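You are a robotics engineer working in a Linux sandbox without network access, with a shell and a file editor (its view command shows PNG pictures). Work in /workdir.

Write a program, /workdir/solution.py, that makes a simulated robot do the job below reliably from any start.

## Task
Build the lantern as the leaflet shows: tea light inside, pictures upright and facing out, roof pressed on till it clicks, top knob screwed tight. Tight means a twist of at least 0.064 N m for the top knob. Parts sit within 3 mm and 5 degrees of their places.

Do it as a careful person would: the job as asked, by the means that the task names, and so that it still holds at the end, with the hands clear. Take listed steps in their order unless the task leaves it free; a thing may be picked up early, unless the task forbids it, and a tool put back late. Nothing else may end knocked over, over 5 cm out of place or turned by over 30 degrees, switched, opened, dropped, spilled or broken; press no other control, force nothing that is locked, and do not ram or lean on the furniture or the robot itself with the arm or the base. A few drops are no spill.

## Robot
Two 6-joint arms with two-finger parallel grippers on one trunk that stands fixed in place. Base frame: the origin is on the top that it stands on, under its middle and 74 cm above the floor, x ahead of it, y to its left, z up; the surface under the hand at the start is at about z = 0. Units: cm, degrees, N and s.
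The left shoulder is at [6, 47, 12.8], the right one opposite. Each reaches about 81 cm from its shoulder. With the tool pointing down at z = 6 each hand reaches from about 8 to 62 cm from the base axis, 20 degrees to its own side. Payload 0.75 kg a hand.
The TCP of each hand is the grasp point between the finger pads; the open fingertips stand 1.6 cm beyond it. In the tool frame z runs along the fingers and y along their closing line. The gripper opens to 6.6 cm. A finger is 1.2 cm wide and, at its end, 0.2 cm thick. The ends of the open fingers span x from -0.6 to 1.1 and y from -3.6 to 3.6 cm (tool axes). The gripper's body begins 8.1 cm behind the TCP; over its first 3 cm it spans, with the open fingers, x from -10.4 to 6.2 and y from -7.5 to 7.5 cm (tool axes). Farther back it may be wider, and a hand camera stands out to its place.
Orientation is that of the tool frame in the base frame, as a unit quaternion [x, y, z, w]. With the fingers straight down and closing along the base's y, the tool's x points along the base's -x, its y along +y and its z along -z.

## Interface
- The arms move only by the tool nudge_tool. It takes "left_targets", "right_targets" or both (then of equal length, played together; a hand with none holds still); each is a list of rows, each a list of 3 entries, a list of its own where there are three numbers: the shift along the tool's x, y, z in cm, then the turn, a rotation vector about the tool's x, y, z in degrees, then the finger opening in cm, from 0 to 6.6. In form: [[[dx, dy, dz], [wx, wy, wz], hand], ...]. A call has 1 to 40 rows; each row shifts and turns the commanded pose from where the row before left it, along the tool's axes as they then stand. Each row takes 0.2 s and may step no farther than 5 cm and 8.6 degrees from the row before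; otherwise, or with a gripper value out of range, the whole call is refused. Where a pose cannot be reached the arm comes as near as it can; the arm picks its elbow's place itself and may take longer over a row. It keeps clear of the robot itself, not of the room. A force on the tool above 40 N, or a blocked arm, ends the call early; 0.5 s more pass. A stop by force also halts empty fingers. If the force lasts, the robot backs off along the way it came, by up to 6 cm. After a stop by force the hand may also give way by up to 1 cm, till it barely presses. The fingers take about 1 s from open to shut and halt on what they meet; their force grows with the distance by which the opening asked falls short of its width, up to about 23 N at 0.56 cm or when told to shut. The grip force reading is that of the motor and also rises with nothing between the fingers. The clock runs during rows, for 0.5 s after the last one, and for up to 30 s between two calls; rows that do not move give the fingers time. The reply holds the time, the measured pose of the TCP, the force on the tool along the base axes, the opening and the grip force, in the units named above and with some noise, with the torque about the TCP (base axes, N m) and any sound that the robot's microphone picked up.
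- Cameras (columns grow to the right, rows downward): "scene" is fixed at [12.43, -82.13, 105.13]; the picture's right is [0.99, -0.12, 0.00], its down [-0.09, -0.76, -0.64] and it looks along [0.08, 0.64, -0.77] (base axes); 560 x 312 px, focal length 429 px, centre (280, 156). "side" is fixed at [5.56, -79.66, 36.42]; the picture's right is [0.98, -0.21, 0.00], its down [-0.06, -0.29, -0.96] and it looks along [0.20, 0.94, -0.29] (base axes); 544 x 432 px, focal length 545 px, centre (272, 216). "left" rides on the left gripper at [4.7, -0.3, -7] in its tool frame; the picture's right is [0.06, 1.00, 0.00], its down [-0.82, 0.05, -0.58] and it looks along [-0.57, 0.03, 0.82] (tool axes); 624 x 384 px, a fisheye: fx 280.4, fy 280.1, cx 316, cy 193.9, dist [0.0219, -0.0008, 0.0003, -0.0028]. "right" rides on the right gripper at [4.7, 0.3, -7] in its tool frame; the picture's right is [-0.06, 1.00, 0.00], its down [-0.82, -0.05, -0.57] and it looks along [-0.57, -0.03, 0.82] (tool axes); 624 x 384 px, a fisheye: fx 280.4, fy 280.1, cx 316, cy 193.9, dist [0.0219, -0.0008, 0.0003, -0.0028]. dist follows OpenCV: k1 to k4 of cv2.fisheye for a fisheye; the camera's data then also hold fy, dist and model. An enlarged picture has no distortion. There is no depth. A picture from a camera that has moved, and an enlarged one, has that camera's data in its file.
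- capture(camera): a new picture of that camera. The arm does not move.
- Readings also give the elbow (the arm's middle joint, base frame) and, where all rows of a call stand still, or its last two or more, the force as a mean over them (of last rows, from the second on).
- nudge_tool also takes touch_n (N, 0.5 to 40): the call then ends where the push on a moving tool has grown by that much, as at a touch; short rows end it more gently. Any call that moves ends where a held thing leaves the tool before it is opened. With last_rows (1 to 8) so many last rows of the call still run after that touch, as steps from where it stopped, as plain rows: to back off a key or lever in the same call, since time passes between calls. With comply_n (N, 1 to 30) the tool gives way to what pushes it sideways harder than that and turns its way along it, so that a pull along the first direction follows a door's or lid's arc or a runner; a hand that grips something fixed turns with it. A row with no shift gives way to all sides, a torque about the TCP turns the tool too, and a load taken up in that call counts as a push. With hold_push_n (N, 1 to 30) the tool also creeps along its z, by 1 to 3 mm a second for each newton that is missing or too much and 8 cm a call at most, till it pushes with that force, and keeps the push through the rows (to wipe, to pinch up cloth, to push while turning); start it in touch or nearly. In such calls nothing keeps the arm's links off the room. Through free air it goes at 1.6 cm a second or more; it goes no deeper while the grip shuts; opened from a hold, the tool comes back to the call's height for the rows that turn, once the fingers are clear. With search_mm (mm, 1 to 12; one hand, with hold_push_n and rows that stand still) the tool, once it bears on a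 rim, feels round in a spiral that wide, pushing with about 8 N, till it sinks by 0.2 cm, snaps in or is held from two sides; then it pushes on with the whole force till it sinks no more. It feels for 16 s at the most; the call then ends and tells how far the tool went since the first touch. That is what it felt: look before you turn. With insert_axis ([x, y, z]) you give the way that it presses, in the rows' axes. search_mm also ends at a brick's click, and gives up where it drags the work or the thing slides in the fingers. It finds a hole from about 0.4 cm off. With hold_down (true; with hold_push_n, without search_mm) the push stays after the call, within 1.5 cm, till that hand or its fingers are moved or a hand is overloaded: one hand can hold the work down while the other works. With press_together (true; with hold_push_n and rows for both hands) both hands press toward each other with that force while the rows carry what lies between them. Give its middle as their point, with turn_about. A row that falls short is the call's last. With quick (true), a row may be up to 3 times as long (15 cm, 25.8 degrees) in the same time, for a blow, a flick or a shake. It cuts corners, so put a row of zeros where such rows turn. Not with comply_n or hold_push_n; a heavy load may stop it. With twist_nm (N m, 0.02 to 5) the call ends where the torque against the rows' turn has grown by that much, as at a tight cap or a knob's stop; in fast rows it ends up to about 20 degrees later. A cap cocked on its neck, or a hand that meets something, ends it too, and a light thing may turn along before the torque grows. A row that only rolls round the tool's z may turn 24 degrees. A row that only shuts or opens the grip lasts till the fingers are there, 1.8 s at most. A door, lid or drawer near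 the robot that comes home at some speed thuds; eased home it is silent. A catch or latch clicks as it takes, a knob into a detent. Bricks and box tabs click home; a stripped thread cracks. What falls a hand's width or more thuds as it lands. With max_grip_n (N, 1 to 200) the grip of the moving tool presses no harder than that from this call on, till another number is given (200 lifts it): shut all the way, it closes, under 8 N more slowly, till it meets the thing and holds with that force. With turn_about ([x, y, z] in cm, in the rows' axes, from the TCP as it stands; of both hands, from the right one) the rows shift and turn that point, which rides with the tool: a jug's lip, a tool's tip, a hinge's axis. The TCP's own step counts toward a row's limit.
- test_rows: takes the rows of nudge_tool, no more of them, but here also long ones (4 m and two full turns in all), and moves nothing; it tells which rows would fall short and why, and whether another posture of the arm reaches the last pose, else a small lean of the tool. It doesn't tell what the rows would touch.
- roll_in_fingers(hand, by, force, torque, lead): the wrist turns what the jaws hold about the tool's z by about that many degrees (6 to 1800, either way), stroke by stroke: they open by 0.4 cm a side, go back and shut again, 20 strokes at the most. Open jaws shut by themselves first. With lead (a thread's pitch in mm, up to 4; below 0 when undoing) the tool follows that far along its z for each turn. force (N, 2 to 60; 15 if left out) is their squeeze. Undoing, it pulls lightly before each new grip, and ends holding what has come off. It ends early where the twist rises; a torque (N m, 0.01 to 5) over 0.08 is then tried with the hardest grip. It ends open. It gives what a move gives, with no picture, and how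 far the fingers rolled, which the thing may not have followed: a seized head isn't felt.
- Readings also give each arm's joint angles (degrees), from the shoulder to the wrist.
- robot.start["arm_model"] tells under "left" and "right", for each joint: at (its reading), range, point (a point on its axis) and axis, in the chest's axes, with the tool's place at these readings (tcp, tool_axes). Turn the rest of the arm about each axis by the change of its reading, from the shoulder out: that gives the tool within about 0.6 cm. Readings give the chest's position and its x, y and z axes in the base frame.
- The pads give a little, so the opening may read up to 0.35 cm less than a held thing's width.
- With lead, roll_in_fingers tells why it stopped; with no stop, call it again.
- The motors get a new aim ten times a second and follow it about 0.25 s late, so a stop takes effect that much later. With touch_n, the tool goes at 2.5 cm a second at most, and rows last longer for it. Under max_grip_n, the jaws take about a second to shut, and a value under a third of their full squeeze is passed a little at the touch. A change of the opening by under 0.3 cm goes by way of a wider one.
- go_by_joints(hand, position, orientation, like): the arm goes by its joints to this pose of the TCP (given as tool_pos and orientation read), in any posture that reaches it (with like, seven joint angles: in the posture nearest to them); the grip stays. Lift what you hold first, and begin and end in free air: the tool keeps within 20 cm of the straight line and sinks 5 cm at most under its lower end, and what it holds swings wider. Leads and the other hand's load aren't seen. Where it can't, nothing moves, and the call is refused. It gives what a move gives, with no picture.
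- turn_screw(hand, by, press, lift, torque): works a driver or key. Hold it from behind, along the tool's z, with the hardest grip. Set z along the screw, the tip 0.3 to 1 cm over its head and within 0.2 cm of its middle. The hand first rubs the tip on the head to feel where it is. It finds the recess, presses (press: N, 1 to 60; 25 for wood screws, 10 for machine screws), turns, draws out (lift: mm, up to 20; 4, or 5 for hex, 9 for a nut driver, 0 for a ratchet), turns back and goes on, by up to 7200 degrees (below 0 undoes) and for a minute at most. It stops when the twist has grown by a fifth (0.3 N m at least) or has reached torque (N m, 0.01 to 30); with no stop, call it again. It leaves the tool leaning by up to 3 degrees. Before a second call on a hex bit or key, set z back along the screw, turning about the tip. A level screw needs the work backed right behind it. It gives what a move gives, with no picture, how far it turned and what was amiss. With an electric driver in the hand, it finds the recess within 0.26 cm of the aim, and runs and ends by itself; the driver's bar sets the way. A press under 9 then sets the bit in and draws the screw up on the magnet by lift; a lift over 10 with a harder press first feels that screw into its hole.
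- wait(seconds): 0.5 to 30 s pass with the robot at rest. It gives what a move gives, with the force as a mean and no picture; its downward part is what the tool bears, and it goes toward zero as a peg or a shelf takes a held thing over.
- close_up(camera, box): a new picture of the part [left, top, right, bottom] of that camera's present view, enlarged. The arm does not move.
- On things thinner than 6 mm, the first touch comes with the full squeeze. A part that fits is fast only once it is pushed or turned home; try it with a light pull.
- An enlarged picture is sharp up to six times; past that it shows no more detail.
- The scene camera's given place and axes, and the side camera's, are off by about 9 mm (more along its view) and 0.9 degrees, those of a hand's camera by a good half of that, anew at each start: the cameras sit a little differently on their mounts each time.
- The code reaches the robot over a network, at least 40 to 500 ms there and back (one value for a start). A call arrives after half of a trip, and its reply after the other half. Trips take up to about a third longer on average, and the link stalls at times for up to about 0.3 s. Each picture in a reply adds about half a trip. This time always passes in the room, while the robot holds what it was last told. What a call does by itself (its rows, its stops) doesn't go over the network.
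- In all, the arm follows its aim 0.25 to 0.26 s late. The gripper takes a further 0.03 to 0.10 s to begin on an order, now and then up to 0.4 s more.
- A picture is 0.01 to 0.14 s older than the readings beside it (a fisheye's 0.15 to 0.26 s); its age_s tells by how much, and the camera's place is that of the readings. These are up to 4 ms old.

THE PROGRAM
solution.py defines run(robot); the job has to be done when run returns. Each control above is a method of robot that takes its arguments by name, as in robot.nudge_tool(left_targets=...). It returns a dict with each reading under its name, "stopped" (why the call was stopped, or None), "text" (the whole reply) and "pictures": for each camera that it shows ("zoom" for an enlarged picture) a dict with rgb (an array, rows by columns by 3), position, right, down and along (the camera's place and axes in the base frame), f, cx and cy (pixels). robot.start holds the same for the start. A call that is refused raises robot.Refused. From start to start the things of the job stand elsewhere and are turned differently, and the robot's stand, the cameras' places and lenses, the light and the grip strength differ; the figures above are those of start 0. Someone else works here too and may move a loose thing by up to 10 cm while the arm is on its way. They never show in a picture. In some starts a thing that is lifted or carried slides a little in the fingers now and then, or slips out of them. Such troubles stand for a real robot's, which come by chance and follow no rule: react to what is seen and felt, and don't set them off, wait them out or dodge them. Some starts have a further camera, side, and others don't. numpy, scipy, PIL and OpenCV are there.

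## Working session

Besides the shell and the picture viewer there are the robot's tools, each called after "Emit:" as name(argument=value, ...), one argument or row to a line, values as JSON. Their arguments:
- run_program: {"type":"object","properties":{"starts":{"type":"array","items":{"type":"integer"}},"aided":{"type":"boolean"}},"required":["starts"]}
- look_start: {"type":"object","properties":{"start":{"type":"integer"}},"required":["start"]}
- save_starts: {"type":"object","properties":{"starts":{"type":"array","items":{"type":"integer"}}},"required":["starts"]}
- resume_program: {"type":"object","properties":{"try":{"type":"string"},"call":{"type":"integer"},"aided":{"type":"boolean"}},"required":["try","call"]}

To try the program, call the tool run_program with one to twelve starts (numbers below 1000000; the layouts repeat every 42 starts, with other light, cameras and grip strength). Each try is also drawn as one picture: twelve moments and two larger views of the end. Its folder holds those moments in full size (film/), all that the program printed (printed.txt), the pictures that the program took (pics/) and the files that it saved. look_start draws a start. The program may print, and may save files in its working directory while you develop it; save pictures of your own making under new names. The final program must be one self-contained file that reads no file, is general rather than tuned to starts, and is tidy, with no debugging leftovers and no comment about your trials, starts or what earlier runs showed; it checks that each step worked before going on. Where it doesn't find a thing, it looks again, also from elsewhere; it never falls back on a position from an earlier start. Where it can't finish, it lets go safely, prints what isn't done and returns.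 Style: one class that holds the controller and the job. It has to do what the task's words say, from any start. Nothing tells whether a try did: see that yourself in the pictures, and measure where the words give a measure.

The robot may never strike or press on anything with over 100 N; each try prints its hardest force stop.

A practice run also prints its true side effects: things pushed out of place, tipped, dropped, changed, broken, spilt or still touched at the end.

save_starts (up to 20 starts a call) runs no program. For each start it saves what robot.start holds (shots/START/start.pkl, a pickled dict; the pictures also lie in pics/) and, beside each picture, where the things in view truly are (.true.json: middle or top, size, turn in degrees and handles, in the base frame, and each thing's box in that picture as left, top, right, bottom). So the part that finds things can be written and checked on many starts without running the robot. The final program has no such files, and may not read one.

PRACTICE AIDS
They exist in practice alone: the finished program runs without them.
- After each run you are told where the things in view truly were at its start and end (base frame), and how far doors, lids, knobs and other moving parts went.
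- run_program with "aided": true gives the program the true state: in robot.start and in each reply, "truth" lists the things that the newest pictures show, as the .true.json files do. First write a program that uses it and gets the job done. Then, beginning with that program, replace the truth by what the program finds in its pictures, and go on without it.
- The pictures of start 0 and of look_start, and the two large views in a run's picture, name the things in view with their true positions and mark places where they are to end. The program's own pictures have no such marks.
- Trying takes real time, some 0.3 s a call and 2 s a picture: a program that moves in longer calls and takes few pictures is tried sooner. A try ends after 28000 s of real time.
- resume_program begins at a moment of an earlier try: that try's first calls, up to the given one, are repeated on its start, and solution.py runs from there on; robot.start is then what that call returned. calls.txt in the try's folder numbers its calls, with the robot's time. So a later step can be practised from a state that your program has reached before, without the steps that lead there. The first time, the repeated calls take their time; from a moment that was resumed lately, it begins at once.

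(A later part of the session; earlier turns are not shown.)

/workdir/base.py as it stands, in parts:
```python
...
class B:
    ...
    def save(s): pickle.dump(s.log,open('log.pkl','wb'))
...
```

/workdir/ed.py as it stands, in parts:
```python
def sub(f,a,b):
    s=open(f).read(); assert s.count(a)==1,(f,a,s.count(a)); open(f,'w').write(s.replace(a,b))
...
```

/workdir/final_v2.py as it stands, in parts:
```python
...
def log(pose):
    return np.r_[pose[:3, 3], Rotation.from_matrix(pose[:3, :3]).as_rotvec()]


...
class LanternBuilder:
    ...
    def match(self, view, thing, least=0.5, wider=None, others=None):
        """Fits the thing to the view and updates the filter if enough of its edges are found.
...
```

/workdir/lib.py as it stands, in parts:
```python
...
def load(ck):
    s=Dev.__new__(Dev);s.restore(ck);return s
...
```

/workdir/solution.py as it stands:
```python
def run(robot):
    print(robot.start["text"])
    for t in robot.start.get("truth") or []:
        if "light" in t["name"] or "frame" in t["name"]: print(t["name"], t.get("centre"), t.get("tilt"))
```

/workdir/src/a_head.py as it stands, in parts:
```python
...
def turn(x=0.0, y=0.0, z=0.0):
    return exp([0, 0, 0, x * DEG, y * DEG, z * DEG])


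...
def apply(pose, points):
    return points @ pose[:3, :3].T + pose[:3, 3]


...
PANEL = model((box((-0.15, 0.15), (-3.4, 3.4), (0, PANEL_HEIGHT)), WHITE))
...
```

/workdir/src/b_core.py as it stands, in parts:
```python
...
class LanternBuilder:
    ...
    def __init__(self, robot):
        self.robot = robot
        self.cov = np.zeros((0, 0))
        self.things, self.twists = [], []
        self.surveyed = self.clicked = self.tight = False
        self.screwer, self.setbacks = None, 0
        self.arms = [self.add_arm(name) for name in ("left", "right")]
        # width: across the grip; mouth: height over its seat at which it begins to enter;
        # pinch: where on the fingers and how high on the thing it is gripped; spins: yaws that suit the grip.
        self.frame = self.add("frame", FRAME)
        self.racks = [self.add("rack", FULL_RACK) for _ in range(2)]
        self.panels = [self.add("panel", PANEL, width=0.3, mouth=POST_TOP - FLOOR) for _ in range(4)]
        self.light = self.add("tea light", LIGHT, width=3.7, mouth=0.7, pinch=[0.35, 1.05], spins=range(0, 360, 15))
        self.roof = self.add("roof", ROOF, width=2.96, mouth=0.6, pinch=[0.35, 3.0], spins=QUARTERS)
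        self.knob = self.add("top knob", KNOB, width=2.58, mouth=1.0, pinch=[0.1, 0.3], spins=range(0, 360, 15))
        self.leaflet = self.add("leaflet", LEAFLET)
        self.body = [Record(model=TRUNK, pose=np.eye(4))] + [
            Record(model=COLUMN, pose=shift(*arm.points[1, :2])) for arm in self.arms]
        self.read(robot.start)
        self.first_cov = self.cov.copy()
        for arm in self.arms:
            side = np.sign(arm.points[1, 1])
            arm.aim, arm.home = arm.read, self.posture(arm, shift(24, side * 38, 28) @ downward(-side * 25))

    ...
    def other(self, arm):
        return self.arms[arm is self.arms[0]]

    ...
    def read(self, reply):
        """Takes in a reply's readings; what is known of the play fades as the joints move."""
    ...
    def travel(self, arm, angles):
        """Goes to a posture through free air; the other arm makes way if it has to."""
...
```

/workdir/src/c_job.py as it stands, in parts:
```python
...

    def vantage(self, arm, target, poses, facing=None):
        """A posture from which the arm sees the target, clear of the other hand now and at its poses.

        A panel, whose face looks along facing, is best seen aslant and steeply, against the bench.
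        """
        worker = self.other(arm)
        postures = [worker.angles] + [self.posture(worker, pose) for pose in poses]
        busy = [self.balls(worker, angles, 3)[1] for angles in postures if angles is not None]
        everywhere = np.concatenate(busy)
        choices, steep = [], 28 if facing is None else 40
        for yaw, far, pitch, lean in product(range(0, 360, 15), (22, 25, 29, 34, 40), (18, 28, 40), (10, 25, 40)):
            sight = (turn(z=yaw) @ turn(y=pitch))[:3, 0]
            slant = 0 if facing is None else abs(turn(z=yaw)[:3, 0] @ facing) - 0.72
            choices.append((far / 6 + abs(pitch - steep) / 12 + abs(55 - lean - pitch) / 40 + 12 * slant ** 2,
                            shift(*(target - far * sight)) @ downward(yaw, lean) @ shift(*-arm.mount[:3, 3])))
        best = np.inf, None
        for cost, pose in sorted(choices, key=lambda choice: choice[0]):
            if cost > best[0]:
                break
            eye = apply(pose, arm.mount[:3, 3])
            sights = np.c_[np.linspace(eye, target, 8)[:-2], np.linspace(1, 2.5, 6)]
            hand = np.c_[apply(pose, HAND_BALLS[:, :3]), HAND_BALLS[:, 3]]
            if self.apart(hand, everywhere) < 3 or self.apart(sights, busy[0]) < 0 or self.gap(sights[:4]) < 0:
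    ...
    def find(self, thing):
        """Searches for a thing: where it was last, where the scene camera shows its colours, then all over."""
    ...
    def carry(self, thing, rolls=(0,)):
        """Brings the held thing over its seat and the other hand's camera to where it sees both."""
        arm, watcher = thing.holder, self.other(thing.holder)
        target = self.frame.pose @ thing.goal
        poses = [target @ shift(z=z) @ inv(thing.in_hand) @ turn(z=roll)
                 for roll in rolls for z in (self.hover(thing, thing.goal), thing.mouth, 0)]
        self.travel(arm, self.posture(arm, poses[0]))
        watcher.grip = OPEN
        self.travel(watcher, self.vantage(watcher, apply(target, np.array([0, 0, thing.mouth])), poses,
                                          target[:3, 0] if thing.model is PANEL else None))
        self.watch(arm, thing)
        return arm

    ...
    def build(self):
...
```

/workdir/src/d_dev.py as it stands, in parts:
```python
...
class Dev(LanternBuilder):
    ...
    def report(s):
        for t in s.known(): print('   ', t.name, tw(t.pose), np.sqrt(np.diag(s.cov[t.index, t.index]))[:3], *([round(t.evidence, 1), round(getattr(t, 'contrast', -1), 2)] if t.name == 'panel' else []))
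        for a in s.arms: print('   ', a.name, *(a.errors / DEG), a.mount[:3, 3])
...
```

View /workdir/runs/046_start119/film.png

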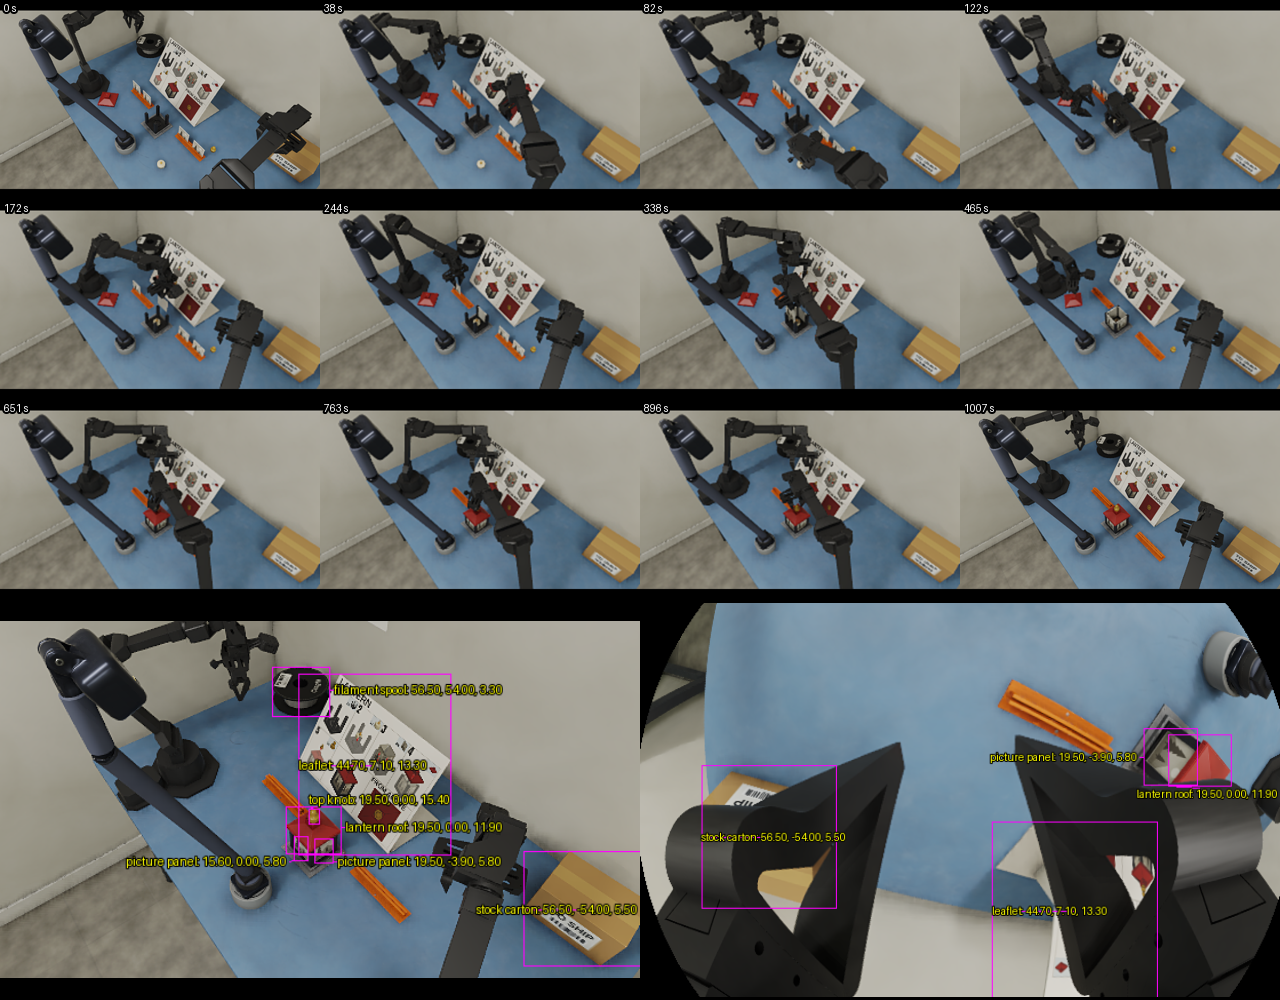

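```bash
cd /workdir && sed -n 300,345p runs/046_start119/calls.txt | tr '\n' ';'; echo; echo; sed -n 296,345p runs/046_start126/calls.txt | tr '\n' ';'; echo; ls runs/046_start119/pics/*.png | awk -F/ '{print $4}' | tr '\n' ' '; echo; echo; ls runs/046_start126/pics/*.png | awk -F/ '{print $4}' | tr '\n' ' '
```

```text
300 431.1 s nudge_tool;301 432.1 s nudge_tool;302 433.3 s nudge_tool;303 433.4 s close_up;304 434.5 s close_up;305 441.9 s nudge_tool;306 446.0 s nudge_tool;307 446.1 s close_up;308 447.4 s nudge_tool;309 448.4 s nudge_tool;310 449.4 s nudge_tool;311 450.4 s nudge_tool;312 450.5 s close_up;313 451.7 s nudge_tool;314 452.7 s nudge_tool;315 453.7 s nudge_tool;316 454.8 s nudge_tool;317 454.9 s close_up;318 456.1 s nudge_tool;319 457.1 s nudge_tool;320 458.2 s nudge_tool;321 459.8 s nudge_tool;322 460.8 s nudge_tool;323 462.0 s nudge_tool;324 464.0 s nudge_tool;325 465.4 s nudge_tool;326 465.5 s capture;327 465.9 s capture;328 468.6 s nudge_tool;329 468.8 s close_up;330 469.9 s nudge_tool;331 470.9 s nudge_tool;332 472.0 s nudge_tool;333 473.0 s nudge_tool;334 473.1 s close_up;335 474.3 s nudge_tool;336 475.3 s nudge_tool;337 476.5 s nudge_tool;338 477.6 s nudge_tool;339 477.7 s close_up;340 478.8 s nudge_tool;341 479.9 s nudge_tool;342 480.9 s nudge_tool;343 481.9 s nudge_tool;344 483.5 s nudge_tool;345 484.5 s nudge_tool;

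296 479.9 s nudge_tool;297 481.3 s nudge_tool;298 481.5 s close_up;299 482.6 s close_up;300 487.2 s nudge_tool;301 492.2 s nudge_tool;302 492.5 s close_up;303 493.9 s nudge_tool;304 495.1 s nudge_tool;305 496.3 s nudge_tool;306 497.5 s nudge_tool;307 498.7 s nudge_tool;308 499.0 s close_up;309 500.4 s nudge_tool;310 501.6 s nudge_tool;311 502.8 s nudge_tool;312 503.9 s nudge_tool;313 504.2 s close_up;314 505.6 s nudge_tool;315 506.8 s nudge_tool;316 507.9 s nudge_tool;317 509.1 s nudge_tool;318 510.3 s nudge_tool;319 512.1 s nudge_tool;320 513.3 s nudge_tool;321 514.5 s nudge_tool;322 515.6 s nudge_tool;323 516.8 s nudge_tool;324 518.0 s nudge_tool;325 519.1 s nudge_tool;326 519.4 s capture;327 519.9 s capture;328 522.4 s nudge_tool;329 522.7 s close_up;330 524.1 s nudge_tool;331 525.2 s nudge_tool;332 526.4 s nudge_tool;333 527.6 s nudge_tool;334 528.7 s nudge_tool;335 529.0 s close_up;336 530.4 s nudge_tool;337 531.5 s nudge_tool;338 532.7 s nudge_tool;339 533.9 s nudge_tool;340 534.2 s close_up;341 535.5 s nudge_tool;342 536.7 s nudge_tool;343 537.9 s nudge_tool;344 539.8 s nudge_tool;345 540.9 s nudge_tool;
000_left.png 000_right.png 000_scene.png 000_side.png 002_left.png 004_zoom.png 007_left.png 010_left.png 011_zoom.png 012_zoom.png 015_left.png 016_zoom.png 019_right.png 022_right.png 025_right.png 026_zoom.png 027_zoom.png 030_right.png 031_zoom.png 034_left.png 038_right.png 039_zoom.png 042_zoom.png 047_zoom.png 053_zoom.png 065_zoom.png 066_zoom.png 075_zoom.png 076_zoom.png 082_zoom.png 083_zoom.png 094_zoom.png 095_zoom.png 100_zoom.png 106_zoom.png 112_zoom.png 124_zoom.png 125_zoom.png 130_zoom.png 131_zoom.png 133_zoom.png 134_zoom.png 145_zoom.png 146_zoom.png 164_zoom.png 165_zoom.png 169_zoom.png 175_zoom.png 179_zoom.png 191_zoom.png 192_zoom.png 196_zoom.png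 197_zoom.png 202_zoom.png 203_zoom.png 222_zoom.png 223_zoom.png 226_zoom.png 232_zoom.png 237_zoom.png 247_zoom.png 248_zoom.png 250_zoom.png 251_zoom.png 255_zoom.png 256_zoom.png 265_zoom.png 266_zoom.png 286_zoom.png 287_zoom.png 291_zoom.png 297_zoom.png 301_zoom.png 311_zoom.png 312_zoom.png 315_zoom.png 316_zoom.png 322_zoom.png 323_zoom.png 343_zoom.png 344_zoom.png 348_zoom.png 353_zoom.png 358_zoom.png 368_left.png 369_right.png 371_zoom.png 376_zoom.png 381_zoom.png 392_zoom.png 393_zoom.png 397_zoom.png 398_zoom.png 415_zoom.png 416_zoom.png 419_zoom.png 424_zoom.png 429_zoom.png 440_zoom.png 441_zoom.png 446_zoom.png 447_zoom.png 468_zoom.png 469_zoom.png 478_zoom.png 479_zoom.png 482_zoom.png 483_zoom.png 508_zoom.png 509_zoom.png 511_zoom.png 512_zoom.png 530_zoom.png 531_zoom.png 533_zoom.png 534_zoom.png 552_zoom.png 553_zoom.png 555_zoom.png 556_zoom.png 576_zoom.png 577_zoom.png 579_zoom.png 580_zoom.png 623_zoom.png 624_zoom.png 626_zoom.png 627_zoom.png 673_zoom.png 674_zoom.png 676_zoom.png 677_zoom.png 724_zoom.png 725_zoom.png 727_zoom.png 728_zoom.png 745_zoom.png 746_zoom.png 748_zoom.png 749_zoom.png 

000_left.png 000_right.png 000_scene.png 000_side.png 002_left.png 003_zoom.png 007_left.png 010_left.png 013_left.png 014_zoom.png 015_zoom.png 017_right.png 018_zoom.png 022_right.png 025_right.png 028_right.png 029_zoom.png 030_zoom.png 033_left.png 036_right.png 040_zoom.png 043_left.png 044_right.png 047_left.png 050_zoom.png 056_zoom.png 062_zoom.png 074_zoom.png 075_zoom.png 085_zoom.png 086_zoom.png 091_zoom.png 092_zoom.png 106_zoom.png 107_zoom.png 111_zoom.png 118_zoom.png 123_zoom.png 134_zoom.png 135_zoom.png 138_zoom.png 139_zoom.png 144_zoom.png 145_zoom.png 164_zoom.png 165_zoom.png 169_zoom.png 175_zoom.png 180_zoom.png 191_zoom.png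 192_zoom.png 195_zoom.png 196_zoom.png 200_zoom.png 201_zoom.png 220_zoom.png 221_zoom.png 224_zoom.png 233_zoom.png 238_zoom.png 248_zoom.png 249_zoom.png 253_zoom.png 254_zoom.png 260_zoom.png 261_zoom.png 278_zoom.png 279_zoom.png 284_zoom.png 291_zoom.png 296_zoom.png 307_zoom.png 308_zoom.png 314_zoom.png 315_zoom.png 321_zoom.png 322_zoom.png 340_zoom.png 341_zoom.png 344_zoom.png 350_zoom.png 356_zoom.png 369_left.png 370_right.png 372_zoom.png 378_zoom.png 384_zoom.png 393_zoom.png 394_zoom.png 400_zoom.png 401_zoom.png 418_zoom.png 419_zoom.png 423_zoom.png 428_zoom.png 433_zoom.png 444_zoom.png 445_zoom.png 450_zoom.png 451_zoom.png 468_zoom.png 469_zoom.png 472_zoom.png 473_zoom.png 484_zoom.png 485_zoom.png 487_zoom.png 488_zoom.png 513_zoom.png 514_zoom.png 516_zoom.png 517_zoom.png 537_zoom.png 538_zoom.png 540_zoom.png 541_zoom.png 560_zoom.png 561_zoom.png 563_zoom.png 564_zoom.png 582_zoom.png 583_zoom.png 586_zoom.png 587_zoom.png 630_zoom.png 631_zoom.png 633_zoom.png 634_zoom.png 678_zoom.png 679_zoom.png 681_zoom.png 682_zoom.png 734_zoom.png 735_zoom.png 737_zoom.png 738_zoom.png 752_zoom.png 753_zoom.png 755_zoom.png 756_zoom.png 
```

View /workdir/runs/046_start126/film.png

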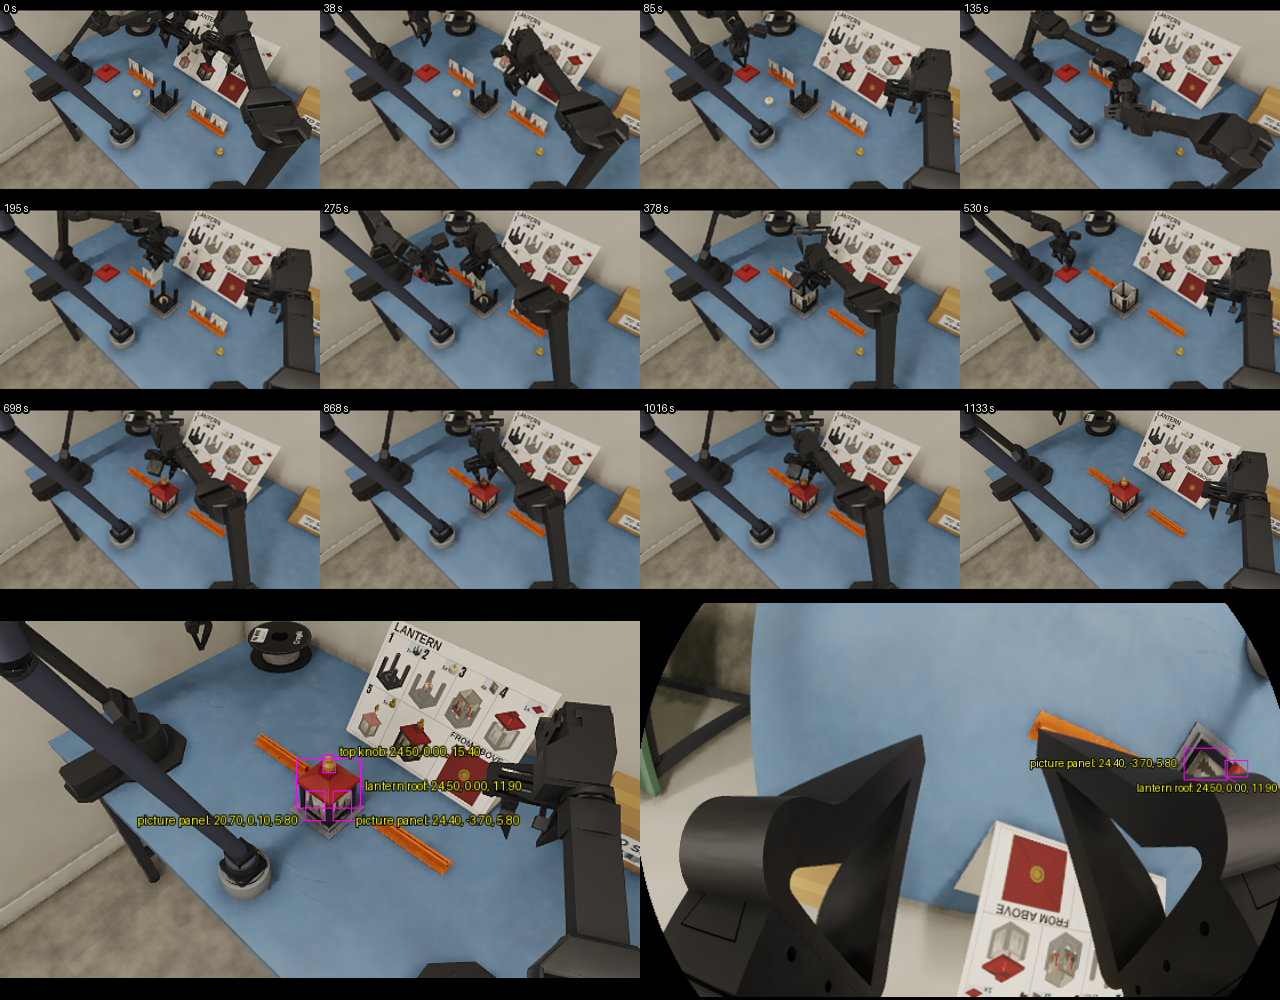

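```bash
cd /workdir && python3 -c "
from PIL import Image
fs=['119/pics/353_zoom','119/pics/358_zoom','119/pics/368_left','126/pics/350_zoom','126/pics/356_zoom','126/pics/369_left']
W=Image.new('RGB',(1500,900))
for k,f in enumerate(fs):
    i=Image.open('runs/046_start'+f+'.png').convert('RGB'); i.thumbnail((600,450) if k%3==2 else (450,450)); W.paste(i,((k%3)*450,(k//3)*450))
W.save('vroof.png')
"
cat > peek.py <<'E'
def run(robot):
    print("\n".join(l for l in robot.start["text"].split("\n") if not l.startswith(("right", "chest"))))
    for t in robot.start.get("truth") or []:
        if "roof" in t["name"]: print(t["name"], t.get("centre"), t.get("tilt"), t.get("yaw"))
E
cp peek.py solution.py
```

```text
(no output)
```

View /workdir/vroof.png

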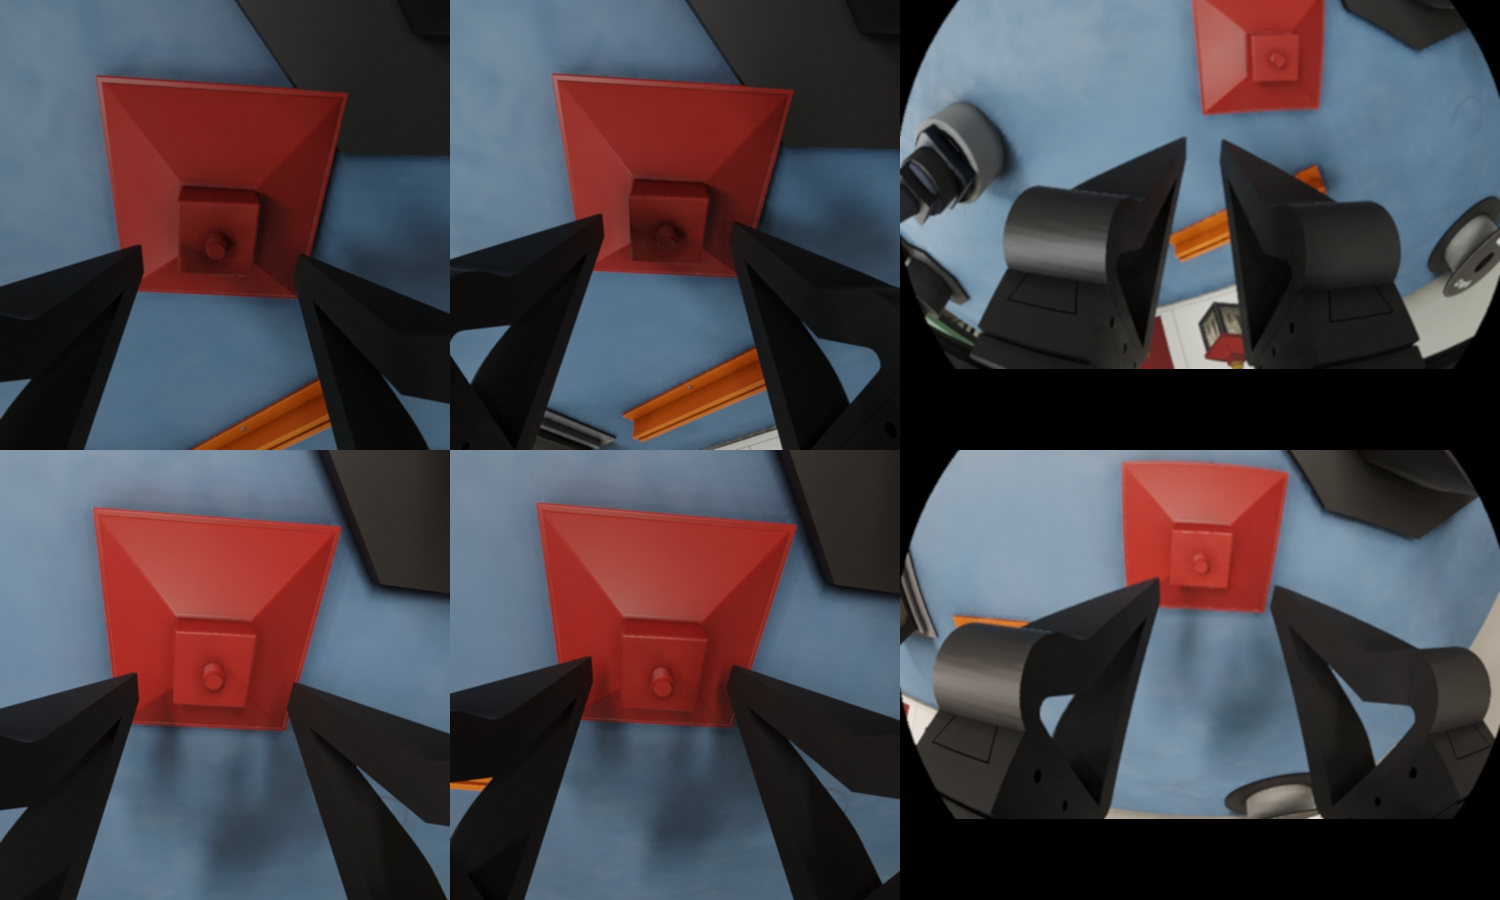

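Emit:
resume_program(
  try="046_start126",
  call=319,
  aided=true,
)

```text
start 126: the program ran to its end; ended at 512 s after 0 calls; force stops 1, the hardest at 40 N; side effects: ln roof is still touched; picture: runs/048_start126/film.png
truly, at the start (base frame, cm): electric tea light middle [20.2, 13.3, 2.0], turned -21.0 degrees; picture panel middle [29.5, 25.0, 4.4], turned -90.0 degrees; picture panel middle [29.5, 15.0, 4.4], turned -90.0 degrees; picture panel middle [29.5, -15.0, 4.4], turned -90.0 degrees; picture panel middle [29.5, -25.0, 4.4], turned -90.0 degrees; lantern roof middle [19.6, 35.7, 2.8], turned -87.0 degrees; top knob middle [21.4, -32.0, 1.7], turned -175.0 degrees; lantern frame middle [24.5, 0.0, 5.1], turned -90.0 degrees; leaflet middle [56.3, -7.0, 13.3], turned -93.0 degrees
truly, at the end (base frame, cm): electric tea light middle [24.4, 0.1, 3.8], turned -21.0 degrees; picture panel middle [24.4, 3.8, 5.8], turned 180.0 degrees; picture panel middle [28.2, 0.0, 5.8], turned 90.0 degrees; picture panel middle [24.4, -3.8, 5.8], turned 0.0 degrees; picture panel middle [20.6, 0.0, 5.8], turned -90.0 degrees; lantern roof middle [19.7, 35.1, 2.8], turned -87.0 degrees; top knob middle [21.4, -32.0, 1.7], turned -175.0 degrees; lantern frame middle [24.4, 0.0, 5.1], turned -90.0 degrees
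clock: 512.1
left_tool_pos: [19.6, 35.26, 4.34]
left_orientation: [-0.065, 0.998, -0.019, 0.003]
left_wrist_force: [1.8, -0.9, -0.6]
left_mean force: [0.53, -0.08, -0.06]
left_wrist_torque: [0.05, -0.04, -0.03]
left_opening: 4.3
left_finger_force: 0.0
left_joint angles: [39.2, -23.1, 0.0, 151.0, 1.9, 50.4, 45.5]
left_elbow: [1.35, 50.79, 42.64]
left joints allow a turn about the tool's z of: [220.0, -130.0]
stops so far: 1, the hardest at 40 N
lantern roof [19.7, 35.1, 2.8] 0 -87.0
```

Emit:
resume_program(
  try="046_start126",
  call=318,
  aided=true,
)

```text
start 126: the program ran to its end; ended at 510 s after 0 calls; force stops 1, the hardest at 40 N; side effects: ln roof is still touched; picture: runs/049_start126/film.png
truly, at the start (base frame, cm): electric tea light middle [20.2, 13.3, 2.0], turned -21.0 degrees; picture panel middle [29.5, 25.0, 4.4], turned -90.0 degrees; picture panel middle [29.5, 15.0, 4.4], turned -90.0 degrees; picture panel middle [29.5, -15.0, 4.4], turned -90.0 degrees; picture panel middle [29.5, -25.0, 4.4], turned -90.0 degrees; lantern roof middle [19.6, 35.7, 2.8], turned -87.0 degrees; top knob middle [21.4, -32.0, 1.7], turned -175.0 degrees; lantern frame middle [24.5, 0.0, 5.1], turned -90.0 degrees; leaflet middle [56.3, -7.0, 13.3], turned -93.0 degrees
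truly, at the end (base frame, cm): electric tea light middle [24.4, 0.1, 3.8], turned -21.0 degrees; picture panel middle [24.4, 3.8, 5.8], turned 180.0 degrees; picture panel middle [28.2, 0.0, 5.8], turned 90.0 degrees; picture panel middle [24.4, -3.8, 5.8], turned 0.0 degrees; picture panel middle [20.6, 0.0, 5.8], turned -90.0 degrees; lantern roof middle [19.7, 35.3, 2.8], turned -87.0 degrees; top knob middle [21.4, -32.0, 1.7], turned -175.0 degrees; lantern frame middle [24.4, 0.0, 5.1], turned -90.0 degrees
clock: 510.3
left_tool_pos: [19.6, 35.27, 4.33]
left_orientation: [-0.065, 0.998, -0.019, 0.003]
left_wrist_force: [-0.9, 2.2, 3.2]
left_mean force: [0.6, 0.14, 5.61]
left_wrist_torque: [-0.24, -0.02, -0.07]
left_opening: 2.89
left_finger_force: 33.0
left_joint angles: [39.3, -23.1, 0.0, 151.0, 1.8, 50.4, 45.5]
left_elbow: [1.35, 50.79, 42.64]
left joints allow a turn about the tool's z of: [220.0, -130.0]
stops so far: 1, the hardest at 40 N
stopped in row 1 (left hand): the force on the tool passed its limit at 40 N (the readings are from after the stop); the commanded pose is now the measured one
lantern roof [19.7, 35.6, 2.8] 0 -87.0
```

```bash
cd /workdir && cp final_v2.py solution.py && cat > an31.py <<'E'
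import glob,re,numpy as np,collections
rows=collections.defaultdict(list)
for f in sorted(glob.glob('runs/0[23]*_start*/log.txt')+glob.glob('runs/04*_start*/log.txt')):
    cur=None
    for l in open(f):
        m=re.match(r'## \[(\d+)\] grasp (.*?) (left|right) at',l)
        if m: cur=m.group(2); continue
        if l.startswith(('## ','Setback')) and ('leave' in l or 'catch_thread' in l or 'Setback' in l or 'set_down' in l): cur=None
        m=re.match(r'\s+W\[(\d+)\] (.*?) True \[.*?\] hand \[(.*?)\] \[(.*?)\]',l)
        if m and cur==m.group(2):
            rows[cur].append((f.split('/')[1],int(m.group(1)),np.array(m.group(3).split(),float),np.array(m.group(4).split(),float)))
for n,r in rows.items():
    z=np.array([x[2][2] for x in r]); print(n,len(r),'runs',len({x[0] for x in r}),'z pct',np.percentile(z,[0,1,10,50,90,99,100]).round(2))
    worst={}
    for x in r:
        if x[0] not in worst or x[2][2]>worst[x[0]][2][2]: worst[x[0]]=x
    for x in sorted(worst.values(),key=lambda x:-x[2][2])[:6]: print('    ',x)
E
python3 an31.py
```

```text
tea light 279 runs 88 z pct [2.12 2.15 2.36 2.55 2.69 3.09 3.15]
     ('031_start19', 492, array([-0.63, -0.45,  3.15]), array([  0.34,   8.72, -56.63]))
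     ('038_start85', 61, array([ 0.47, -0.01,  3.13]), array([ -5.17,   0.09, -57.06]))
     ('033_start31', 51, array([0.52, 0.  , 3.08]), array([ -3.4 ,   0.42, -57.19]))
     ('035_start52', 56, array([0.56, 0.01, 2.99]), array([ -5.13,  -0.48, -57.06]))
     ('035_start54', 55, array([0.38, 0.03, 2.95]), array([ -5.14,  -0.65, -57.06]))
     ('035_start53', 56, array([ 0.53, -0.01,  2.86]), array([ -4.61,   0.86, -57.1 ]))
panel 1077 runs 88 z pct [7.39 7.47 7.71 7.89 8.06 8.57 8.78]
     ('040_start100', 172, array([0.28, 0.01, 8.78]), array([-8.410e+00, -4.000e-02, -5.668e+01]))
     ('034_start42', 152, array([0.58, 0.  , 8.69]), array([-1.090e+01,  3.000e-02, -5.625e+01]))
     ('037_start70', 123, array([-0.08,  0.02,  8.61]), array([-7.53e+00, -2.00e-02, -5.68e+01]))
     ('031_start19', 603, array([-0.29,  0.08,  8.57]), array([ -3.86,   0.12, -57.17]))
     ('034_start31', 137, array([-0.19, -0.01,  8.53]), array([ -5.52,   0.08, -57.03]))
     ('040_start103', 165, array([-0.19,  0.03,  8.48]), array([ -4.13,  -0.12, -57.15]))
roof 179 runs 88 z pct [3.8  4.18 4.42 4.49 4.83 5.8  6.04]
     ('034_start42', 315, array([-0.68,  0.26,  6.04]), array([ 17.79,  -4.28, -54.3 ]))
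     ('040_start100', 326, array([0.32, 0.01, 5.87]), array([  0.69,  -0.31, -57.29]))
     ('037_start71', 329, array([0.45, 0.05, 5.78]), array([  0.33,  -1.15, -57.28]))
     ('033_start19', 305, array([0.38, 0.02, 5.72]), array([  0.42,  -0.  , -57.29]))
     ('035_start54', 360, array([-0.34,  0.  ,  5.49]), array([ 11.44,   0.32, -56.14]))
     ('035_start53', 356, array([0.3 , 0.03, 5.45]), array([ 1.00e-02, -9.00e-02, -5.73e+01]))
top knob 273 runs 88 z pct [1.06 1.17 1.48 1.79 2.11 3.02 3.84]
     ('031_start14', 628, array([-0.44,  0.16,  3.84]), array([ -0.63,   0.44, -57.29]))
     ('031_start19', 861, array([-0.26, -0.52,  3.46]), array([ -0.42,   0.99, -57.29]))
     ('031_start4', 379, array([ 0.23, -0.06,  2.57]), array([  0.53,  -1.2 , -57.28]))
     ('031_start22', 590, array([-0.06, -0.04,  2.53]), array([-1.00e-02,  1.70e-01, -5.73e+01]))
     ('031_start25', 623, array([ 0.08, -0.1 ,  2.44]), array([ -0.06,  -0.15, -57.3 ]))
     ('031_start23', 383, array([ 0.11, -0.17,  2.39]), array([ -1.22,  -0.46, -57.28]))
```

```bash
cd /workdir && cat >> an31.py <<'E'
print()
nominal={'tea light':2.58,'panel':7.9,'roof':4.5,'top knob':1.8}
per=collections.defaultdict(list)
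for n,r in rows.items():
    last=None
    for x in r:
        if x[0][:3]<'033': continue
        if last is None or last[0]!=x[0] or x[1]-last[1]>30: per[x[0]].append([n[:5],[]])
        per[x[0]][-1][1].append(round(x[2][2]-nominal[n],2)); last=x
k=0
for run,v in per.items():
    if max(max(z) for _,z in v if _!='top k')>0.4: k+=1; print(run,' '.join(f'{n}:{max(z):.2f}' for n,z in v))
print(k,'of',len(per))
E
python3 an31.py | sed -n '/^$/,$p'
```

```text
033_start19 tea l:0.06 panel:0.30 panel:0.03 panel:-0.09 panel:-0.05 roof:1.22 top k:0.05
033_start31 tea l:0.50 panel:0.30 panel:-0.02 panel:0.16 panel:0.15 roof:-0.04 top k:-0.05
033_start36 tea l:-0.04 panel:-0.07 panel:0.10 panel:0.08 panel:0.10 roof:0.41 top k:-0.14
034_start19 tea l:-0.08 panel:0.54 panel:0.06 panel:0.22 panel:0.13 roof:-0.14 top k:0.03
034_start31 tea l:0.07 panel:0.63 panel:-0.09 panel:-0.10 panel:0.43 roof:-0.11 top k:0.04
034_start42 tea l:0.05 panel:-0.01 panel:0.79 panel:0.08 panel:0.16 roof:1.54 top k:-0.07
034_start48 tea l:-0.15 panel:-0.02 panel:-0.04 panel:0.02 panel:-0.37 roof:0.74 top k:-0.11
035_start52 tea l:0.41 panel:0.03 panel:0.08 panel:0.19 panel:0.40 roof:0.60 top k:0.02
035_start53 tea l:0.28 panel:-0.26 panel:-0.01 panel:-0.09 panel:-0.01 roof:0.95 top k:0.29
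035_start54 tea l:0.37 panel:-0.02 panel:-0.06 panel:0.13 panel:-0.15 roof:0.99 top k:-0.05
037_start70 tea l:-0.06 panel:0.71 panel:0.07 panel:0.04 panel:0.67 roof:-0.01 top k:-0.06
037_start71 tea l:0.03 panel:0.31 panel:-0.23 panel:-0.01 panel:-0.20 roof:1.28 top k:-0.15
038_start71 tea l:-0.10 panel:0.51 panel:0.07 panel:0.02 panel:-0.08 roof:0.07 top k:0.14
038_start85 tea l:0.55 panel:-0.07 panel:0.07 panel:-0.03 panel:0.17 roof:0.35 top k:-0.03
040_start100 tea l:0.15 panel:0.13 panel:0.88 panel:-0.04 panel:-0.06 roof:1.37 top k:0.08
040_start103 tea l:0.04 panel:0.03 panel:0.58 panel:-0.47 panel:0.10 roof:0.01 top k:0.26
16 of 65
```

```bash
cd /workdir && cat src/e_script.py; cat mk.sh; cat ed.py; cat summ.sh; cat an26.py; cat an29.py; cat > an32.py <<'E'
import glob,re,pickle,numpy as np,os
out=[]
for f in sorted(glob.glob('runs/03[3-9]*_start*/log.txt')+glob.glob('runs/04*_start*/log.txt')):
    T=open(f).read()
    a=T.find('checkpoint s1 '); b=T.find('checkpoint s2 ')
    if a<0 or b<0: continue
    S=T[a:b]; n=S.count('line_up')
    m=re.findall(r'grasp tea light (left|right)',S)[-1]
    w=[int(x) for x in re.findall(r'W\[(\d+)\] tea light',S)]
    tp=os.path.dirname(f)+'/tape.pkl'
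    if not os.path.exists(tp): continue
    tape=pickle.load(open(tp,'rb'))
    p=tape[w[0]][2]['pictures']['zoom']
    fr=[t for e in tape for t in (e[2].get('truth') or []) if 'frame' in t['name']]
    if not fr: continue
    c=np.array(fr[0]['centre']); d=np.array(p['position'])-c
    yaw=np.degrees(np.arctan2(d[1],d[0]))%90; yaw=min(yaw,90-yaw)
    hand=re.findall(r'W\[\d+\] tea light True \[.*?\] hand \[(.*?)\]',S)[0].split()[2]
    out.append((yaw,n,f.split('/')[1],m,np.hypot(*d[:2]),p['position'][2],hand))
for o in sorted(out): print('%.0f n=%d %s %s far %.0f z %.0f hand %s'%o)
E
python3 an32.py
```

```text
RESUME = None
def script(s):
    s.build(); s.report()
#!/bin/bash
cd /workdir
if [ "$1" = final ]; then cat src/a_head.py src/b_core.py src/c_job.py > solution.py
else cat src/a_head.py src/b_core.py src/c_job.py src/d_dev.py src/e_script.py > solution.py; fi
python3 -c "import ast;ast.parse(open('solution.py').read())" && wc -l solution.py
def sub(f,a,b):
    s=open(f).read(); assert s.count(a)==1,(f,a,s.count(a)); open(f,'w').write(s.replace(a,b))
A,B,C,D=['/workdir/src/'+n for n in('a_head.py','b_core.py','c_job.py','d_dev.py')]
#!/bin/bash
for d in "$@"; do echo "=== $d"; grep -E "Setback|heard|tight True|route spare|press_roof|Not done|is built|Error|^calls|^  \[" $d/log.txt | cut -c1-200 | head -${N:-25}; done
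import sys,pickle,numpy as np
for d in sys.argv[1:]:
    t=pickle.load(open(d+'/tape.pkl','rb')); F=[]
    for n,(name,kw,r) in enumerate(t):
        if name!='nudge_tool': continue
        for h in('left','right'): F.append((np.linalg.norm(r[h+'_wrist_force']),n,h[0],h+'_targets' in kw))
    F.sort(reverse=True); print(d[5:],[(round(f),n,h,int(m)) for f,n,h,m in F[:3]], 'line_ups',open(d+'/log.txt').read().count('line_up\n'))
import pickle,sys,glob,re
import numpy as np
for d in sys.argv[1:]:
    try: tape=pickle.load(open(d+'/tape.pkl','rb'))
    except Exception: continue
    marks=[(int(m.group(1)),m.group(2)) for m in re.finditer(r'## \[(\d+)\] (\w+ ?\w*)',open(d+'/log.txt').read())]
    ev=[];f0=None
    for n,(name,kw,r) in enumerate(tape):
        for t in r.get('truth') or []:
            if 'frame' in t['name']:
                f0=f0 or t
                if t.get('tilt',0)>=2 or abs(t['centre'][2]-5.1)>0.15: ev.append((n,t.get('tilt'),t['centre'][2],[m for k,m in marks if k<=n][-1]))
    if ev: print(d,len(ev),ev[0],max(ev,key=lambda e:e[1]))
13 n=1 040_start102 left far 23 z 14 hand 2.61
14 n=1 034_start19 left far 25 z 15 hand 2.5
15 n=1 033_start19 left far 25 z 16 hand 2.64
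15 n=1 037_start76 left far 25 z 16 hand 2.72
17 n=1 033_start31 left far 21 z 14 hand 3.08
28 n=1 035_start53 left far 25 z 17 hand 2.86
29 n=1 038_start95 left far 22 z 14 hand 2.8
29 n=1 033_start36 left far 21 z 14 hand 2.53
29 n=1 034_start43 right far 22 z 14 hand 2.56
30 n=1 038_start85 right far 22 z 14 hand 2.69
30 n=1 037_start71 left far 22 z 13 hand 2.61
30 n=1 033_start37 left far 20 z 13 hand 2.59
30 n=1 033_start30 left far 22 z 15 hand 2.4
30 n=1 038_start71 left far 22 z 13 hand 2.48
30 n=1 038_start87 right far 20 z 13 hand 2.57
31 n=1 033_start26 right far 22 z 15 hand 2.53
31 n=1 033_start38 right far 22 z 15 hand 2.53
31 n=1 034_start48 left far 23 z 14 hand 2.43
31 n=1 034_start31 left far 21 z 14 hand 2.65
32 n=1 037_start75 right far 20 z 13 hand 2.59
32 n=1 039_start96 right far 21 z 14 hand 2.64
32 n=1 034_start42 left far 20 z 13 hand 2.63
32 n=1 040_start96 right far 21 z 14 hand 2.56
32 n=1 034_start47 right far 23 z 14 hand 2.46
33 n=1 038_start90 left far 23 z 15 hand 2.49
33 n=1 040_start103 left far 22 z 8 hand 2.62
33 n=1 039_start84 left far 21 z 14 hand 2.44
33 n=1 038_start84 left far 21 z 14 hand 2.61
34 n=1 037_start83 left far 22 z 15 hand 2.59
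34 n=1 033_start39 left far 20 z 13 hand 2.66
41 n=1 034_start46 right far 20 z 14 hand 2.42
42 n=1 040_start104 left far 21 z 14 hand 2.6
42 n=1 035_start54 right far 22 z 15 hand 2.95
42 n=1 038_start88 right far 21 z 14 hand 2.39
42 n=1 039_start97 left far 21 z 15 hand 2.46
43 n=1 037_start67 left far 20 z 13 hand 2.42
43 n=4 034_start51 right far 19 z 13 hand 2.52
43 n=1 034_start45 right far 22 z 15 hand 2.18
43 n=1 038_start89 right far 20 z 13 hand 2.49
43 n=1 037_start41 left far 23 z 14 hand 2.59
43 n=1 040_start105 left far 21 z 15 hand 2.71
43 n=1 034_start49 left far 21 z 15 hand 2.25
44 n=1 037_start69 left far 21 z 14 hand 2.51
44 n=1 037_start74 left far 22 z 14 hand 2.38
44 n=1 040_start99 left far 20 z 14 hand 2.63
44 n=5 039_start98 left far 21 z 14 hand 2.38
44 n=1 037_start66 right far 20 z 14 hand 2.55
44 n=1 037_start70 left far 21 z 13 hand 2.52
44 n=1 038_start93 right far 21 z 14 hand 2.58
44 n=1 034_start50 right far 19 z 14 hand 2.56
44 n=1 037_start77 right far 20 z 13 hand 2.64
44 n=3 039_start94 right far 22 z 15 hand 2.63
44 n=1 042_start106 left far 20 z 13 hand 2.6
44 n=1 035_start55 left far 19 z 14 hand 2.57
44 n=1 038_start92 right far 20 z 13 hand 2.62
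44 n=1 040_start98 left far 20 z 14 hand 2.62
45 n=1 038_start91 left far 21 z 15 hand 2.68
45 n=1 035_start52 right far 21 z 14 hand 2.99
45 n=1 038_start86 left far 20 z 14 hand 2.41
45 n=1 040_start101 left far 23 z 14 hand 2.65
45 n=1 034_start44 left far 20 z 14 hand 2.49
45 n=1 037_start59 left far 20 z 11 hand 2.62
45 n=7 039_start91 left far 21 z 15 hand 2.38
45 n=1 040_start91 left far 21 z 15 hand 2.59
45 n=1 040_start100 left far 20 z 12 hand 2.73
```

```bash
cd /workdir && cp -r src src_bak8 && python3 - <<'E'
from ed import *
import glob
def where(s):
    r=[f for f in (A,B,C) if s in open(f).read()]; assert len(r)==1,(s,r); return r[0]
def S(a,b): sub(where(a),a,b)
S('pinch=[0.35, 1.05]','pinch=[0.35, 0.7]')
S('''    def vantage(self, arm, target, poses, facing=None):
        """A posture from which the arm sees the target, clear of the other hand now and at its poses.

        A panel, whose face looks along facing, is best seen aslant and steeply, against the bench.
        """
        worker = self.other(arm)
''','''    def vantage(self, arm, thing, poses):
        """A posture from which the arm sees the thing enter its seat, clear of the other hand now and at its poses.

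        A panel is best seen aslant and steeply, against the bench; the tea light between two posts.
        """
        worker, seat = self.other(arm), self.frame.pose @ thing.goal
        target = apply(seat, np.array([0, 0, thing.mouth]))
''')
S('''choices, steep = [], 28 if facing is None else 40''','''choices, steep = [], 40 if thing.model is PANEL else 28''')
S('''            slant = 0 if facing is None else abs(turn(z=yaw)[:3, 0] @ facing) - 0.72
            choices.append((far / 6 + abs(pitch - steep) / 12 + abs(55 - lean - pitch) / 40 + 12 * slant ** 2,
''','''            ahead, aside = np.abs(turn(z=yaw)[:3, 0] @ seat[:3, :2])
            slant = 12 * (ahead - 0.72) ** 2 if thing.model is PANEL else 0
            posts = 1.5 * (2 * ahead * aside) ** 4 if thing is self.light else 0
            choices.append((far / 6 + abs(pitch - steep) / 12 + abs(55 - lean - pitch) / 40 + slant + posts,
''')
S('''        self.travel(watcher, self.vantage(watcher, apply(target, np.array([0, 0, thing.mouth])), poses,
                                          target[:3, 0] if thing.model is PANEL else None))
''','''        self.travel(watcher, self.vantage(watcher, thing, poses))
''')
E
cat > src/e_script.py <<'E'
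RESUME = None
def script(s):
    full = s.steps_left
    s.steps_left = lambda: [x for x in full() if x[0] in ("survey", "tea light")]
    s.build(); s.report()
E
./mk.sh; diff -r src src_bak8 | head -70
```

```text
1619 solution.py
diff -r src/b_core.py src_bak8/b_core.py
55c55
<         self.light = self.add("tea light", LIGHT, width=3.7, mouth=0.7, pinch=[0.35, 0.7], spins=range(0, 360, 15))
---
>         self.light = self.add("tea light", LIGHT, width=3.7, mouth=0.7, pinch=[0.35, 1.05], spins=range(0, 360, 15))
diff -r src/c_job.py src_bak8/c_job.py
15,16c15,16
<     def vantage(self, arm, thing, poses):
<         """A posture from which the arm sees the thing enter its seat, clear of the other hand now and at its poses.
---
>     def vantage(self, arm, target, poses, facing=None):
>         """A posture from which the arm sees the target, clear of the other hand now and at its poses.
18c18
<         A panel is best seen aslant and steeply, against the bench; the tea light between two posts.
---
>         A panel, whose face looks along facing, is best seen aslant and steeply, against the bench.
20,21c20
<         worker, seat = self.other(arm), self.frame.pose @ thing.goal
<         target = apply(seat, np.array([0, 0, thing.mouth]))
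---
>         worker = self.other(arm)
25c24
<         choices, steep = [], 40 if thing.model is PANEL else 28
---
>         choices, steep = [], 28 if facing is None else 40
28,31c27,28
<             ahead, aside = np.abs(turn(z=yaw)[:3, 0] @ seat[:3, :2])
<             slant = 12 * (ahead - 0.72) ** 2 if thing.model is PANEL else 0
<             posts = 1.5 * (2 * ahead * aside) ** 4 if thing is self.light else 0
<             choices.append((far / 6 + abs(pitch - steep) / 12 + abs(55 - lean - pitch) / 40 + slant + posts,
---
>             slant = 0 if facing is None else abs(turn(z=yaw)[:3, 0] @ facing) - 0.72
>             choices.append((far / 6 + abs(pitch - steep) / 12 + abs(55 - lean - pitch) / 40 + 12 * slant ** 2,
288c285,286
<         self.travel(watcher, self.vantage(watcher, thing, poses))
---
>         self.travel(watcher, self.vantage(watcher, apply(target, np.array([0, 0, thing.mouth])), poses,
>                                           target[:3, 0] if thing.model is PANEL else None))
diff -r src/e_script.py src_bak8/e_script.py
3,4d2
<     full = s.steps_left
<     s.steps_left = lambda: [x for x in full() if x[0] in ("survey", "tea light")]
```

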